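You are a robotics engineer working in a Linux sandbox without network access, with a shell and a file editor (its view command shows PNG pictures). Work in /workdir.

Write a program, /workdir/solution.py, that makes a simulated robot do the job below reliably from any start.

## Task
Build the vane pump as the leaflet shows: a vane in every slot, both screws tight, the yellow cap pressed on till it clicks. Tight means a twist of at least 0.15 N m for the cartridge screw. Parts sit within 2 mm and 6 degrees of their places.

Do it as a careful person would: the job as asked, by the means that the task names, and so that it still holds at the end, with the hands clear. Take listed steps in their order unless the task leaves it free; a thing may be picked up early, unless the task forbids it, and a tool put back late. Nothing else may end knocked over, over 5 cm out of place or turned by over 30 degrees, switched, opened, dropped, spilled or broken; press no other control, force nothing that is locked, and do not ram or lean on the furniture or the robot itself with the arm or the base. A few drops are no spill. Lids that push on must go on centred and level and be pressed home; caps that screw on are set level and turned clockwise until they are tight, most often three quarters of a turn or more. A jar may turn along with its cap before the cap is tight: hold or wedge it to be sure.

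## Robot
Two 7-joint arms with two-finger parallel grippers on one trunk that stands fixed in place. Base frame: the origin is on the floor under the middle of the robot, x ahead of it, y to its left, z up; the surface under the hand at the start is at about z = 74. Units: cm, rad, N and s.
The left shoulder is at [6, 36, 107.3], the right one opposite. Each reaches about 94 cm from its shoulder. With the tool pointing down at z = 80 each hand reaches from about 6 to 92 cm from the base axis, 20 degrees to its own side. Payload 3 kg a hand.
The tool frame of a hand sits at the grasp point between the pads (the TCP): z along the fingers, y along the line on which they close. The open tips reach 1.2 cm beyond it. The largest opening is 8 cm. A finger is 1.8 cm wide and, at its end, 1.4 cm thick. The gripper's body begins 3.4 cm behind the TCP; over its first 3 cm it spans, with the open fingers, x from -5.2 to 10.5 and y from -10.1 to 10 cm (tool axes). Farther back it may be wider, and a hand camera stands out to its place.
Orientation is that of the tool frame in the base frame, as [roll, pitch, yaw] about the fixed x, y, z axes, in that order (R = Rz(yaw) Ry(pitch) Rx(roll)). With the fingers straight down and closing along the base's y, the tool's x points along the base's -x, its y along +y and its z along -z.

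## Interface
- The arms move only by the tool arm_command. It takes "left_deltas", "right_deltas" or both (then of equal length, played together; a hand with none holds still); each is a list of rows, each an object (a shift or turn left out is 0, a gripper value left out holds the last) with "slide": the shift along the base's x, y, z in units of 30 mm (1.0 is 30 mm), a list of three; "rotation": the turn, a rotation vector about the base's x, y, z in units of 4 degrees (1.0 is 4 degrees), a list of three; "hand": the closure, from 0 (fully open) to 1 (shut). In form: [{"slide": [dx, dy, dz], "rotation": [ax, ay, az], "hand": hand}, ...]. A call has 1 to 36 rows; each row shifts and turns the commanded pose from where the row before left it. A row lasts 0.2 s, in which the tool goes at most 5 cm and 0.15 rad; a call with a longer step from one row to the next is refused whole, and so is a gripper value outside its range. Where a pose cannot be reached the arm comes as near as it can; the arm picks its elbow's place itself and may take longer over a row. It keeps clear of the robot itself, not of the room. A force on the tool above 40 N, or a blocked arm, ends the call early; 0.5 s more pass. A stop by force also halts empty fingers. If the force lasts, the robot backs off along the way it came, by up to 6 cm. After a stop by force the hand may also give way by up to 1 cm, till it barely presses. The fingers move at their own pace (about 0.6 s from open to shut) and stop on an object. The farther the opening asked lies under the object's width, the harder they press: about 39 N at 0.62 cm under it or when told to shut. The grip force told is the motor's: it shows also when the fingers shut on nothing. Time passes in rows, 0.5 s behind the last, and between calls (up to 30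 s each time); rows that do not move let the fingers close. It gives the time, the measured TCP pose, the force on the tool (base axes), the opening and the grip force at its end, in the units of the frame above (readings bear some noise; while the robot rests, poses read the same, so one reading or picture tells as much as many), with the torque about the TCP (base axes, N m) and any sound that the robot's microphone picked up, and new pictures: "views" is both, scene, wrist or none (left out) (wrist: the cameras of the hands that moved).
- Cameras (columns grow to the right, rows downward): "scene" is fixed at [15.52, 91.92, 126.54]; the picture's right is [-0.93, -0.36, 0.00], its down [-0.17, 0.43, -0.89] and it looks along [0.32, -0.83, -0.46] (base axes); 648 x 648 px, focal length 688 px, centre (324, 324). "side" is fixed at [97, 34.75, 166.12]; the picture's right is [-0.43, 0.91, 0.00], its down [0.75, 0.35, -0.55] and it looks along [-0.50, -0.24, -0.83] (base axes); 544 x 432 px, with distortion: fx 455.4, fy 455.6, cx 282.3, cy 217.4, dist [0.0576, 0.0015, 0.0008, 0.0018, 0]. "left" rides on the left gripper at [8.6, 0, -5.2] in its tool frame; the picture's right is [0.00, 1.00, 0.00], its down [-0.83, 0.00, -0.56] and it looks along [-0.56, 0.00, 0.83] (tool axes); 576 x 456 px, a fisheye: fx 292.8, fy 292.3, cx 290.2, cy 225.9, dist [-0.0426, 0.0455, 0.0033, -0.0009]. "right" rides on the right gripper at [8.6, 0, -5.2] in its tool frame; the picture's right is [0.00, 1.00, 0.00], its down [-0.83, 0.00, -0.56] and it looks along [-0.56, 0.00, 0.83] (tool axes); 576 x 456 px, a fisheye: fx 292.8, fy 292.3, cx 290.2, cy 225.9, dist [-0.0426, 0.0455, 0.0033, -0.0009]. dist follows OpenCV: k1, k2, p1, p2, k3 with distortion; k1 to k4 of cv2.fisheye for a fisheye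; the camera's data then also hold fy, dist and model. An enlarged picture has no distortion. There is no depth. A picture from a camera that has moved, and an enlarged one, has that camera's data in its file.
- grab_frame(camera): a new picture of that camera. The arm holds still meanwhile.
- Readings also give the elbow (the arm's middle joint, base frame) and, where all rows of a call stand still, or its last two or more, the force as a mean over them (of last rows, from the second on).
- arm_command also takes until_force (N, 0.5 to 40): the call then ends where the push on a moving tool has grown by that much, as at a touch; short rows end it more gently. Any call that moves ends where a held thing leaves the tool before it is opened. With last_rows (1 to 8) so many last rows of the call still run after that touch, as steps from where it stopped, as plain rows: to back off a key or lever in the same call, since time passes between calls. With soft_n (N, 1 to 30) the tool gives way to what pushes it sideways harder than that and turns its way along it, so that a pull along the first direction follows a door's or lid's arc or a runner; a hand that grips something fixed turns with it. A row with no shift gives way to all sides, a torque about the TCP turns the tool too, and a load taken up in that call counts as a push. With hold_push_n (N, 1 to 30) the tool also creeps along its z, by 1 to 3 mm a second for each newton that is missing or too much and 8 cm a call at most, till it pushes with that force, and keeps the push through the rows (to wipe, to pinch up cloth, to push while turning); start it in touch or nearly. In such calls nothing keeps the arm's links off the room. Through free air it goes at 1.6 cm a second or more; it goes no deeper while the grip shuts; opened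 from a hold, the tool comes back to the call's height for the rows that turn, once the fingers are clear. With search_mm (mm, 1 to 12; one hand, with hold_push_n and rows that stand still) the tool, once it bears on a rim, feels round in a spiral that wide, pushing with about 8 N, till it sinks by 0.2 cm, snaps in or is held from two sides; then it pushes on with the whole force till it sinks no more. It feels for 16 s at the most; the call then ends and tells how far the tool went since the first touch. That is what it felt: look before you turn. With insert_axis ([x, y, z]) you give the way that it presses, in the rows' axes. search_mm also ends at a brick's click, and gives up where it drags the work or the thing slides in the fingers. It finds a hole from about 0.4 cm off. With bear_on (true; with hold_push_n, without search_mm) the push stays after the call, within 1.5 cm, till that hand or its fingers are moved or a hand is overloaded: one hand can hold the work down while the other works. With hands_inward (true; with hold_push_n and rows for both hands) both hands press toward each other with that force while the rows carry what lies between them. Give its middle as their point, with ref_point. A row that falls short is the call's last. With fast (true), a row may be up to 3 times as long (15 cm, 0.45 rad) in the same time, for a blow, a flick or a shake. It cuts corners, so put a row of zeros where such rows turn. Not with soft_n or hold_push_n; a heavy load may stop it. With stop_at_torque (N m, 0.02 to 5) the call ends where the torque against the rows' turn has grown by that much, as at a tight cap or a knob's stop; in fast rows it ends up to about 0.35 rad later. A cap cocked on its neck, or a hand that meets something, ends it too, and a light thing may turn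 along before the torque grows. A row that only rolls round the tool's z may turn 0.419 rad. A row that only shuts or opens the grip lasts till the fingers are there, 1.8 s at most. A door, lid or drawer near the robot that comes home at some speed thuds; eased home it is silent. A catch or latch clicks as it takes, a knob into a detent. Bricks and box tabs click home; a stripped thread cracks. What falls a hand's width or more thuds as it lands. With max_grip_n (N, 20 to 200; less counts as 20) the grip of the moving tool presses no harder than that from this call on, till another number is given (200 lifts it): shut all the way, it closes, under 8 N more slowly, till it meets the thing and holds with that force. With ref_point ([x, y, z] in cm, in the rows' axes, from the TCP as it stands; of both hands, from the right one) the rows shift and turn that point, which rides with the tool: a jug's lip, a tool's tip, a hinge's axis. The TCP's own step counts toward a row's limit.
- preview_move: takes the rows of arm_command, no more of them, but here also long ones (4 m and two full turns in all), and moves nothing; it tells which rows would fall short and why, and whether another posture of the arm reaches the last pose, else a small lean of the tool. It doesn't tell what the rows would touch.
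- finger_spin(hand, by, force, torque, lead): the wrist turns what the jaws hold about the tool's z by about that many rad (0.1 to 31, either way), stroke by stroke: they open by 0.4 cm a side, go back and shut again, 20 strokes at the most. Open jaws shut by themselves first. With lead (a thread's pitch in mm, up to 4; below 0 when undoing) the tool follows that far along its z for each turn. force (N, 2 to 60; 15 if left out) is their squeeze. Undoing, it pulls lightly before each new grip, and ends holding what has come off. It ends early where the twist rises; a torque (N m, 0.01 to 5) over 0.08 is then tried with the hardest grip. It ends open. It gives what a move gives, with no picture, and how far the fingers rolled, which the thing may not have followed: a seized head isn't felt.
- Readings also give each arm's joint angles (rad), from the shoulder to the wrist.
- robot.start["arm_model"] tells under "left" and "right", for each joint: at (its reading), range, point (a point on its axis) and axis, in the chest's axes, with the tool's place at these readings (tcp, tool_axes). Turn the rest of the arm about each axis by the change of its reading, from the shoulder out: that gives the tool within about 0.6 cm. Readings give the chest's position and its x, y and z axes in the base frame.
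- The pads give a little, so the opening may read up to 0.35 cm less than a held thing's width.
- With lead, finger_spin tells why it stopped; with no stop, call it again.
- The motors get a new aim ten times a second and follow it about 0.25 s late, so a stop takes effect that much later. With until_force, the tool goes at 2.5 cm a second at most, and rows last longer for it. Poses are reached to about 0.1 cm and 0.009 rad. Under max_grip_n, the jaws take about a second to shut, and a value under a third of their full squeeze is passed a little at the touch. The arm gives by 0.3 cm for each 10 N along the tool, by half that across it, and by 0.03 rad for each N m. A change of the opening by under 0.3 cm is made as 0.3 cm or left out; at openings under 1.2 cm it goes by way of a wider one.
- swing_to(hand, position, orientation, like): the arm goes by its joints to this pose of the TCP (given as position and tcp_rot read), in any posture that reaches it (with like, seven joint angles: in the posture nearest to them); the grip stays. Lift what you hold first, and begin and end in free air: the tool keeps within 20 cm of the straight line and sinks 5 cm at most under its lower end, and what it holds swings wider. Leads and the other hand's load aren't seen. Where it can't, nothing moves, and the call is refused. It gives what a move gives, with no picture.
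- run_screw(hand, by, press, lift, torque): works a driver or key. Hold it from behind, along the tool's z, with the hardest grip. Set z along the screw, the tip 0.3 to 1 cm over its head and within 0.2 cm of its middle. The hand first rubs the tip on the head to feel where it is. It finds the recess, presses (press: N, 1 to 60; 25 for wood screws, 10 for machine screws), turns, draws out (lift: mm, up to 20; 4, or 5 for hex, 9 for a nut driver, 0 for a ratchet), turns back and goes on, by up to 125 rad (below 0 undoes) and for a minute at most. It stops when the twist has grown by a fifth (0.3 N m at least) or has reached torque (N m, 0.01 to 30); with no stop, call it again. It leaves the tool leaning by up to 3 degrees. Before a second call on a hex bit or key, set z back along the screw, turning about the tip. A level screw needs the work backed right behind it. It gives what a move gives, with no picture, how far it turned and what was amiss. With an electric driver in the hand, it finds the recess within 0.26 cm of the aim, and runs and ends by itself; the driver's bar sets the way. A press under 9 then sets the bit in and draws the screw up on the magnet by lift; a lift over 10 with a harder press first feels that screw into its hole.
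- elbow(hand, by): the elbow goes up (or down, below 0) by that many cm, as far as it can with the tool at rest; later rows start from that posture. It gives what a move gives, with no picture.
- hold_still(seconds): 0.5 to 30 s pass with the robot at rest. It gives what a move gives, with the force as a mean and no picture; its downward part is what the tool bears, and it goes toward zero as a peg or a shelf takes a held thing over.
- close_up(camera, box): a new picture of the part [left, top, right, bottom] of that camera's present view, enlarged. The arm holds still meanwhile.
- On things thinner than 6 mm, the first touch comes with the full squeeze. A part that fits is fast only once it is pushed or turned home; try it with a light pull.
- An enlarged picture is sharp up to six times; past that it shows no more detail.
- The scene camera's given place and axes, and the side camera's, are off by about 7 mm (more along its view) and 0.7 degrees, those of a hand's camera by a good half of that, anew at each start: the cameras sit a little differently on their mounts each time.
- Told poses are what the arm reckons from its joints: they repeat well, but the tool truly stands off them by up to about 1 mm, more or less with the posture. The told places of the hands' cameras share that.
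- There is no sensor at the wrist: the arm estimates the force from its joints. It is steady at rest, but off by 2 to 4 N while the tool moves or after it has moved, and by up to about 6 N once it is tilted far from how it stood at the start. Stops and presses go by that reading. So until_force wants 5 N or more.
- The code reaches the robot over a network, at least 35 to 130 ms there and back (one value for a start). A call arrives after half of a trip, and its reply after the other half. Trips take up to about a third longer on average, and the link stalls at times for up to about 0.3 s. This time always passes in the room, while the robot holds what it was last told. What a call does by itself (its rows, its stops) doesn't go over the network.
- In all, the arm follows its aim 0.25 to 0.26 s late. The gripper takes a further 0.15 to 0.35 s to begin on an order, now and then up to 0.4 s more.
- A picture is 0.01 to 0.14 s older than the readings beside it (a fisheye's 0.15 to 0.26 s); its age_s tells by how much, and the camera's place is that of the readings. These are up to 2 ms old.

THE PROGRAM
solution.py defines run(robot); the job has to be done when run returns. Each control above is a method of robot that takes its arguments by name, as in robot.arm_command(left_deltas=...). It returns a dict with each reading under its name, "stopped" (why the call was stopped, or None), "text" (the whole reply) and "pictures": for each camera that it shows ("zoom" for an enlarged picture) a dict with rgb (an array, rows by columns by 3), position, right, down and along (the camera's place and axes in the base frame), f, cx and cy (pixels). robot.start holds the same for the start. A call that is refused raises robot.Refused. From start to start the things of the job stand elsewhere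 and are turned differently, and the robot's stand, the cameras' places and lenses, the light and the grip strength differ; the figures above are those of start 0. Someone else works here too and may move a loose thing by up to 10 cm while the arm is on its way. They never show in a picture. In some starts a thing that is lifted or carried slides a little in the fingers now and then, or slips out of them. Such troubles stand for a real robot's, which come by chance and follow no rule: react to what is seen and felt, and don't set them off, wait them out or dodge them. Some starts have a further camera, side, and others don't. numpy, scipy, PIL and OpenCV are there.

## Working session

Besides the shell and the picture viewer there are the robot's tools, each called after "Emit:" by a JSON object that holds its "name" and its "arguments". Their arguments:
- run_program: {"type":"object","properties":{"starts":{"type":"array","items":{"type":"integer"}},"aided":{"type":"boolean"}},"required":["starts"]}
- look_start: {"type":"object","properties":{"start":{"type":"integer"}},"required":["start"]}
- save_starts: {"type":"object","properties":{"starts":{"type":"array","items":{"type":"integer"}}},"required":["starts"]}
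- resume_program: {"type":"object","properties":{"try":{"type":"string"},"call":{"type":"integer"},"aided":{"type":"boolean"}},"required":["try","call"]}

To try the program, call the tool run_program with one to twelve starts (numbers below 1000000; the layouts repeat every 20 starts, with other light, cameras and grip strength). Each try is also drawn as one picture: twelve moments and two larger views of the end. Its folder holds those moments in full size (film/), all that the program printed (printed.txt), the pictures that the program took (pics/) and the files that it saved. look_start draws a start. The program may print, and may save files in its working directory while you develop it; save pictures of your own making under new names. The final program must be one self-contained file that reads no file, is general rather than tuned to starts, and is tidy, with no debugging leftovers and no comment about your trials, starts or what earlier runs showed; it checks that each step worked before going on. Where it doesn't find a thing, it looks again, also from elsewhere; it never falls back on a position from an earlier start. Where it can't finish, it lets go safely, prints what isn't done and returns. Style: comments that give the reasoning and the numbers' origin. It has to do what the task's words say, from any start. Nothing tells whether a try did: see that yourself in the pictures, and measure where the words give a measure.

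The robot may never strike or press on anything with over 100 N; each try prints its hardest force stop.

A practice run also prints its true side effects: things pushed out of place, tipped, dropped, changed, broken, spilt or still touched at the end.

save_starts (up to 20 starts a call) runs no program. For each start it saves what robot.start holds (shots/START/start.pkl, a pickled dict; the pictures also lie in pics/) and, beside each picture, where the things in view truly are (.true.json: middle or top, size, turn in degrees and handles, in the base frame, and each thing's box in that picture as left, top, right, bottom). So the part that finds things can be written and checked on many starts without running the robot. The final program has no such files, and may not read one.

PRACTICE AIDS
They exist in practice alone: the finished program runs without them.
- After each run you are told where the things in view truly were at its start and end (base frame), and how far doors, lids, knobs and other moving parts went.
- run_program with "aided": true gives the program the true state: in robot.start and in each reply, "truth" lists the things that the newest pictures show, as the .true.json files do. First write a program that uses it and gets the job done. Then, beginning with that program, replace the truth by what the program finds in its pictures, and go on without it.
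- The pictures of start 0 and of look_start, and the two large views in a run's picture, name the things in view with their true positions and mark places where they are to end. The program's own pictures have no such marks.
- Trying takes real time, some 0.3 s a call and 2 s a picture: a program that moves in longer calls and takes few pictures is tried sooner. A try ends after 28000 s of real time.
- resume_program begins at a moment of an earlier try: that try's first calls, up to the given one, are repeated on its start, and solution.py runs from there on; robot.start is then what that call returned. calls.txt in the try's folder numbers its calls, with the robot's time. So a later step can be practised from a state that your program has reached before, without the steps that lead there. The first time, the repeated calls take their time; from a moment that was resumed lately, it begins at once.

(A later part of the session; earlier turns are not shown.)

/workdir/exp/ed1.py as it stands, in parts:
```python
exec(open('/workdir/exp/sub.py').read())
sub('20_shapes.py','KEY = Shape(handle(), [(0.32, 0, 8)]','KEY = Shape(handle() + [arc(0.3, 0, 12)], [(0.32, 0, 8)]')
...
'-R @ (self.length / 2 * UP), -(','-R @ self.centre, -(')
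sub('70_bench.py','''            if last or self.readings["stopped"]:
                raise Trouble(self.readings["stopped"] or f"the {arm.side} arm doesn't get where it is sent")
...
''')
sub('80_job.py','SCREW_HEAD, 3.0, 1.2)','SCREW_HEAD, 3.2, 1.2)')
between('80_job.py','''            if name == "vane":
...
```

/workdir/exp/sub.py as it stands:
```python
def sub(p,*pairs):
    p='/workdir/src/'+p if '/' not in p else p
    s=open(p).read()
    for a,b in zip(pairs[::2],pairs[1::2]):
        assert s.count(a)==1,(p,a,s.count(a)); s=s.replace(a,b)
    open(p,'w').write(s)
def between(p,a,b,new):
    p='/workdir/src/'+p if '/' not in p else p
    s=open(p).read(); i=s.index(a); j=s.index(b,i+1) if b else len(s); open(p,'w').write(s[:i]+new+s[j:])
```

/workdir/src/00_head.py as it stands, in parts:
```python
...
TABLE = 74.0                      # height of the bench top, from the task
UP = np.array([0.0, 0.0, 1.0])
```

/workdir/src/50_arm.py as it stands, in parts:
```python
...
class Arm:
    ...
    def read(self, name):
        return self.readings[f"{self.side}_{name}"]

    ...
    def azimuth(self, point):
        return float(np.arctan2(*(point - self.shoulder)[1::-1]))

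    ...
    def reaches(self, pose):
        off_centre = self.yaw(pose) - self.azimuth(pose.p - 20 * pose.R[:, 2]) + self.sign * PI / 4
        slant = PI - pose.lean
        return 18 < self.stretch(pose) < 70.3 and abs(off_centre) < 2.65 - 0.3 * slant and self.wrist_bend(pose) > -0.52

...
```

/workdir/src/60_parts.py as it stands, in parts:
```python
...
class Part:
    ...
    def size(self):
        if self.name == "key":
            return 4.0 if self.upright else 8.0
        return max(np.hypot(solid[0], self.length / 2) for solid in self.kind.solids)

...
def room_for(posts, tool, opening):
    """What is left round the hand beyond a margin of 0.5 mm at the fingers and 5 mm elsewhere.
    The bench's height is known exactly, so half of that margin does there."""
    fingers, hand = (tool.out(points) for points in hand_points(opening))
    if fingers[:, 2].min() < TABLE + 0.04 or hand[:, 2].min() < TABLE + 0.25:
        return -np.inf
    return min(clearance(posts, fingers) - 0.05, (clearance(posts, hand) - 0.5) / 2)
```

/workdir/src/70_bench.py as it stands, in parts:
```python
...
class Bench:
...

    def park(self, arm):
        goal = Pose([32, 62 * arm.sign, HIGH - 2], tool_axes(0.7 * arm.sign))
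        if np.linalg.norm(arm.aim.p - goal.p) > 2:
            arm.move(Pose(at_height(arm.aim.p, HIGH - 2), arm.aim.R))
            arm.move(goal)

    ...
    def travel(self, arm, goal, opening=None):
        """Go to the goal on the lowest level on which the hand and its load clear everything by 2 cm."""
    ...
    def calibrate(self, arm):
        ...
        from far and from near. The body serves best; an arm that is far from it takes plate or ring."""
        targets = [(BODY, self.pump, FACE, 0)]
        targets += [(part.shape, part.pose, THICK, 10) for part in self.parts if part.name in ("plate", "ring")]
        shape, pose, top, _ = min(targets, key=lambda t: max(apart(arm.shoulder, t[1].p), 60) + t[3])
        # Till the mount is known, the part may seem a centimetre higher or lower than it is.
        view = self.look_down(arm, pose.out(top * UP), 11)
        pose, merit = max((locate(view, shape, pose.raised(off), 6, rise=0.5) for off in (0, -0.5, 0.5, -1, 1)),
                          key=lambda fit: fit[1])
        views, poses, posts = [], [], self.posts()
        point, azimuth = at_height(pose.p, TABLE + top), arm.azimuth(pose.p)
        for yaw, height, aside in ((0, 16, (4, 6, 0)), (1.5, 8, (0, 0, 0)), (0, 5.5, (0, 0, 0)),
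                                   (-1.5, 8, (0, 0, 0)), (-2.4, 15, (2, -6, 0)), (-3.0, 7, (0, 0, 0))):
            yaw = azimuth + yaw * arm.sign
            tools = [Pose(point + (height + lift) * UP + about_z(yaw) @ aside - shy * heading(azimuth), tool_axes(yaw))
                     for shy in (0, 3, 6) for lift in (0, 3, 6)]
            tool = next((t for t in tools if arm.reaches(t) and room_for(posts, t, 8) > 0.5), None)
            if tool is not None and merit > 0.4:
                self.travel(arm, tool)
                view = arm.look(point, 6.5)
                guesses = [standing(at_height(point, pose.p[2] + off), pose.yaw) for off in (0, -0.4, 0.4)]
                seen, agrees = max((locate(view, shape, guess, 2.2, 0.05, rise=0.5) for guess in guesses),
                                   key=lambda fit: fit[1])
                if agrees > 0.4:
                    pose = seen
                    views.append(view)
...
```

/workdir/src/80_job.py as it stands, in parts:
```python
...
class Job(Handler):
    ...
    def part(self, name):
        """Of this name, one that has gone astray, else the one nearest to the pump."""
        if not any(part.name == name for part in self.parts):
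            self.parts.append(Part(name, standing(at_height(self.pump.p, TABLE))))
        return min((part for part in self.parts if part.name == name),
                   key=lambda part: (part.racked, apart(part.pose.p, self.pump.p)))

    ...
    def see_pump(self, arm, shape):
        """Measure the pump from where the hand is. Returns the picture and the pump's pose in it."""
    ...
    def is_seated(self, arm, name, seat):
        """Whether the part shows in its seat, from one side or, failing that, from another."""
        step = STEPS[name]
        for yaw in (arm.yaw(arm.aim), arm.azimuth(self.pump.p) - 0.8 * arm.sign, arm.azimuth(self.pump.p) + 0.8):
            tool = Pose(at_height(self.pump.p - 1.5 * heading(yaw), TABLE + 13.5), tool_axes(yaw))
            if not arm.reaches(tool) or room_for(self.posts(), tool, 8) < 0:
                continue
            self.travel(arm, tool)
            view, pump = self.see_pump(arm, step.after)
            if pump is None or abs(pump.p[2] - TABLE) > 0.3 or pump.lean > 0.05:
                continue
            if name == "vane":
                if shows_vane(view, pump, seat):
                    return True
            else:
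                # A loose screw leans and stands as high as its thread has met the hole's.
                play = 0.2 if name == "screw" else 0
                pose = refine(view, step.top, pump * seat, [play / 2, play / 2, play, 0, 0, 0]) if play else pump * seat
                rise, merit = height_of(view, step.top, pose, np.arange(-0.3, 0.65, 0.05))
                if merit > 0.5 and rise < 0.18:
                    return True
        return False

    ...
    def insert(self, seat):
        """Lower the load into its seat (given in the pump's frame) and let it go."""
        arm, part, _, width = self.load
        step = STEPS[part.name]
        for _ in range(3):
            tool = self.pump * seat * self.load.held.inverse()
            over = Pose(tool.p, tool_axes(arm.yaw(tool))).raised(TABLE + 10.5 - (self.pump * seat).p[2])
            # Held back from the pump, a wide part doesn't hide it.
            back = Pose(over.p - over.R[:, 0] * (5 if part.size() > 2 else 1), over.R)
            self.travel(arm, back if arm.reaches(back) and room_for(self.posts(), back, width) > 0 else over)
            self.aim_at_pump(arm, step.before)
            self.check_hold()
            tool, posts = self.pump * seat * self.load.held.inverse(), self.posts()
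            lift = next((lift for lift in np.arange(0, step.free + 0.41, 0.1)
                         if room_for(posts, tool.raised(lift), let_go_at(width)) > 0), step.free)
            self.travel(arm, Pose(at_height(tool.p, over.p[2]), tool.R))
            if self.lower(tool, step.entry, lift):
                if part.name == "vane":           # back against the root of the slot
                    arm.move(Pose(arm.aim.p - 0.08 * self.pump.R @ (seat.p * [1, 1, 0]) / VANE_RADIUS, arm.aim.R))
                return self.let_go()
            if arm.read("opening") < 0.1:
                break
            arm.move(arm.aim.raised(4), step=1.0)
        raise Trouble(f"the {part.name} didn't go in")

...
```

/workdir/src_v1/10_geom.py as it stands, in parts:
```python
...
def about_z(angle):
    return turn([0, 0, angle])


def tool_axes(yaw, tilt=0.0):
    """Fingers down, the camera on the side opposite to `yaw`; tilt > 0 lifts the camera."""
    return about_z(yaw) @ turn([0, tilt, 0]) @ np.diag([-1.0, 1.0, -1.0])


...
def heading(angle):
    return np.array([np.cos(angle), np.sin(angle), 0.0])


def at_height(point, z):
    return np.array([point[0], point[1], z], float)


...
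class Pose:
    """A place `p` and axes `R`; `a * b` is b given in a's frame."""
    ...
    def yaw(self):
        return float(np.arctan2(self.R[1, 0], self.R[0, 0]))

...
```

View /workdir/m1.png

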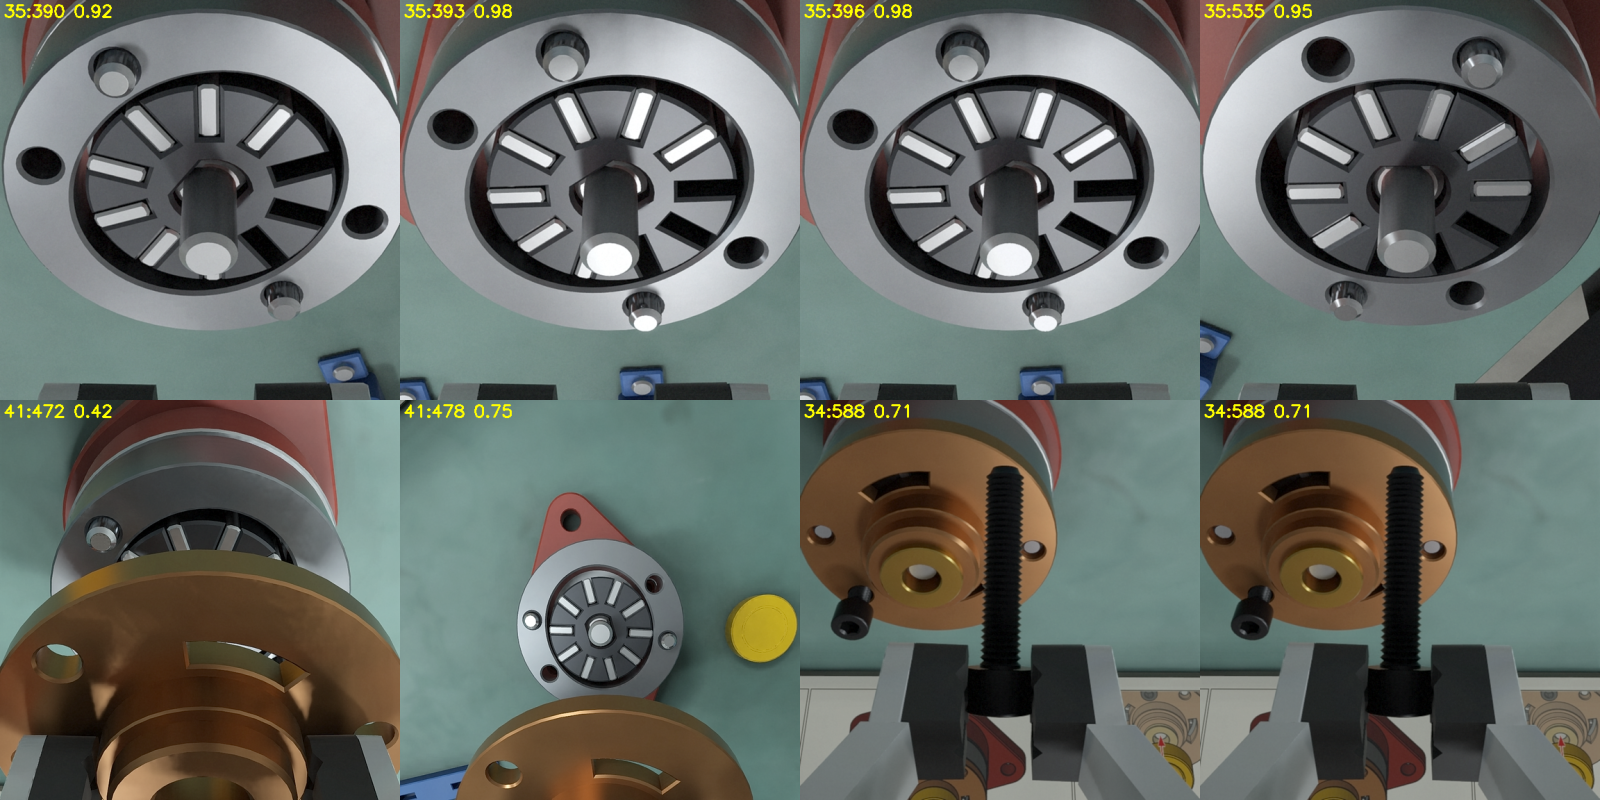

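```bash
cd /workdir; python3 - <<'E'
exec(open('exp/sub.py').read())
between('80_job.py','        for yaw in (arm.yaw(arm.aim), arm.az','            view, pump = self.see_pump(arm, step.after)','''        for yaw in (arm.yaw(arm.aim), *(arm.azimuth(self.pump.p) + arm.sign * np.array([-0.8, 0.8, -1.8]))):
            tool = self.first_free(arm, [Pose(at_height(self.pump.p - back * heading(yaw), TABLE + height), tool_axes(yaw))
                                         for height in (13.5, 17) for back in (1.5, 5)])
            if tool is None:
                continue
            self.travel(arm, tool)
''')
sub('80_job.py','''            # Held back from the pump, a wide part doesn't hide it.
            back = Pose(over.p - over.R[:, 0] * (5 if part.size() > 2 else 1), over.R)
            self.travel(arm, back if arm.reaches(back) and room_for(self.posts(), back, width) > 0 else over)
''','''            # Held beyond or beside the pump, a large part doesn't hide it.
            shifts = [(-5, 0, 0), (-5, 0, -4), (0, 7, 0), (0, -7, 0)] if part.size() > 2 else [(-1, 0, 0)]
            self.travel(arm, self.first_free(arm, [over * Pose(shift) for shift in shifts]) or over)
''')
sub('70_bench.py','''    def park(self, arm):''','''    def first_free(self, arm, tools):
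        """The first of these poses that the arm reaches and has room in, or None."""
        posts, opening = self.posts(), arm.read("opening")
        return next((tool for tool in tools if arm.reaches(tool) and room_for(posts, tool, opening) > 0.5), None)

    def park(self, arm):''',
'''        views, poses, posts = [], [], self.posts()
''','''        views, poses = [], []
''',
'''            tools = [Pose(point + (height + lift) * UP + about_z(yaw) @ aside - shy * heading(azimuth), tool_axes(yaw))
                     for shy in (0, 3, 6) for lift in (0, 3, 6)]
            tool = next((t for t in tools if arm.reaches(t) and room_for(posts, t, 8) > 0.5), None)
''','''            place = point + height * UP + about_z(yaw) @ aside
            tool = self.first_free(arm, [Pose(place + lift * UP - shy * heading(azimuth), tool_axes(yaw))
                                         for shy in (0, 3, 6) for lift in (0, 3, 6)])
''')
E
sed -n 1,30p exp/o8.py | cut -c1-220; grep -n "class Pose" -A22 src/10_geom.py | head -30
```

```text
# Monte Carlo: parts dropped between rack and pump; can the planner get them?
exec(open('/workdir/exp/o5.py').read().split("if __name__")[0])
def st(r,i):
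    j=state(r,1)
    if j.area is None: j.edge,j.area=work_area(j.bare)
    for s in j.steps()[1:i]:
        if len(s[2])==2: j.parts.remove(j.part(s[0])); j.fitted.append(s[2])
    return j
rng=np.random.default_rng(int(sys.argv[1])); fails=[]; N=0
for r in [f'028_start{s}' for s in range(22,26)]+[f'029_start{s}' for s in range(26,34)]:
    for name,i in [(x,dict(pin=rng.integers(1,3),vane=rng.integers(5,15),bush=16,screw=17)[x]) for x in sys.argv[2:]]:
        j=st(r,i); src=j.part(name); j.parts.remove(src); posts=j.posts()
        while 1:
            t=rng.uniform(0,.9); xy=src.pose.p*(1-t)+j.pump.p*t+rng.normal(0,2.5,3); R=src.rests(); p=Part(name,standing(at_height(xy,TABLE),rng.uniform(0,6.3))*R[rng.integers(len(R)>2 and rng.random()<.7 or len(R)==2,le
            o=p.pose.out(p.outline()); o=np.vstack([o,p.middle()]); o[:,2]=TABLE
            if clearance(posts,o)>0 and on_map(j.area,p.middle()): break
        j.parts.append(p); P=p.pose; c=chain(j,p); N+=1
        if 'FAIL' in c or c.count('|')>2 or float(c.split()[-1][:-1])>8: print(r,name,i,P.p[:2].round(1),f'lean {P.lean:.1f} gap {clearance(posts,o):.1f} pump {apart(P.p,j.pump.p):.1f}',c)
print(N)
44:class Pose:
45-    """A place `p` and axes `R`; `a * b` is b given in a's frame."""
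46-
47-    def __init__(self, p=(0, 0, 0), R=np.eye(3)):
48-        self.p, self.R = np.array(p, float), R
49-
50-    def __mul__(self, other):
51-        return Pose(self.out(other.p), self.R @ other.R)
52-
53-    def inverse(self):
54-        return Pose(-self.p @ self.R, self.R.T)
55-
56-    def out(self, points):
57-        return np.asarray(points) @ self.R.T + self.p
58-
59-    def into(self, points):
60-        return (np.asarray(points) - self.p) @ self.R
61-
62-    def raised(self, height):
63-        return Pose(self.p + height * UP, self.R)
64-
65-    @property
66-    def yaw(self):
```

```bash
cd /workdir; wc -l src/*.py; cat exp/key.py; cat mk.py
```

```text
    12 src/00_head.py
    79 src/10_geom.py
   153 src/20_shapes.py
   248 src/30_view.py
   161 src/40_survey.py
   161 src/50_arm.py
   216 src/60_parts.py
   238 src/70_bench.py
   208 src/75_hunt.py
   317 src/78_handle.py
   222 src/80_job.py
     9 src/90_run.py
  2024 total
def _tr(r,j):
    if j.load.part.name=='key':
        k=[t for t in TRUTH if 'key' in t['name'].lower()]
        p=j.load.arm.pose()*j.load.held
        out('  TRUTH',k,'told mid',p.out(5*UP),'tip',p.p,'axis',np.round(p.R[:,2],3))
before(Job,'measure_hold',lambda j: j.load.part.name=='key' and out('  before',j.load.held.p,'tip',(j.load.arm.pose()*j.load.held).p))
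def EXPERIMENT(job):
    job.persist(job.prepare,()); job.to_tighten=[]
    rng=np.random.default_rng(int(abs(job.pump.p[0]*1e4)))
    out('holder',fp(job.holder),[t for t in TRUTH if 'key' in t['name'].lower()])
    for k in range(3):
        out('=== cycle',k,job.readings['time_s'])
        key=job.part('key')
        def go():
            job.fetch(key,[standing(job.pump.out((DECK+HEAD)*UP),y) for y in ROUND_ABOUT])
            arm=job.load.arm
            for gap in np.linspace(13,0,300):
                t=rng.uniform(.0,1); p=job.holder.p*(1-t)+job.pump.p*t+np.append(rng.normal(0,4,2),0)
                if all(apart(p,q.pose.p)>gap for q in job.parts if q.name in('ring','plate','rotor','bush','pin','screw')) and arm.reaches(Pose(at_height(p,93),tool_axes(arm.azimuth(p)))): break
            job.travel(arm,Pose(at_height(p,93),tool_axes(arm.azimuth(p)+rng.uniform(-.8,.8))))
            arm.set_jaws(3); out('DROP key',arm.pose().p)
        if not job.persist(go,()): break
        if not job.persist(job.tighten,()): out('GAVE UP'); print('GAVE UP'); break
    out('=== END',job.readings['time_s'])
#!/usr/bin/env python3
"mk.py [-r RUN STEP] [-e exp/file.py] [-l LAST] | --final : builds solution.py"
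import sys,glob,pickle,base64,zlib
a=sys.argv[1:]; s=''.join(open(f).read() for f in sorted(glob.glob('/workdir/src/[0-9]*.py')))
if '--final' not in a:
    s+=open('/workdir/exp/dev.py').read()
    if '-r' in a:
        i=a.index('-r'); b=pickle.load(open(f'/workdir/runs/{a[i+1]}/states.pkl','rb'))[int(a[i+2])]
        s+=f'RESUME={base64.b64encode(b)!r}\n'; print('resume try',a[i+1],'call',pickle.loads(zlib.decompress(b))['call'])
    if '-l' in a: s+=f"LAST={a[a.index('-l')+1]}\n"
    if '-e' in a: s+=open(a[a.index('-e')+1]).read()
compile(s,'solution.py','exec'); open('/workdir/solution.py','w').write(s)
```

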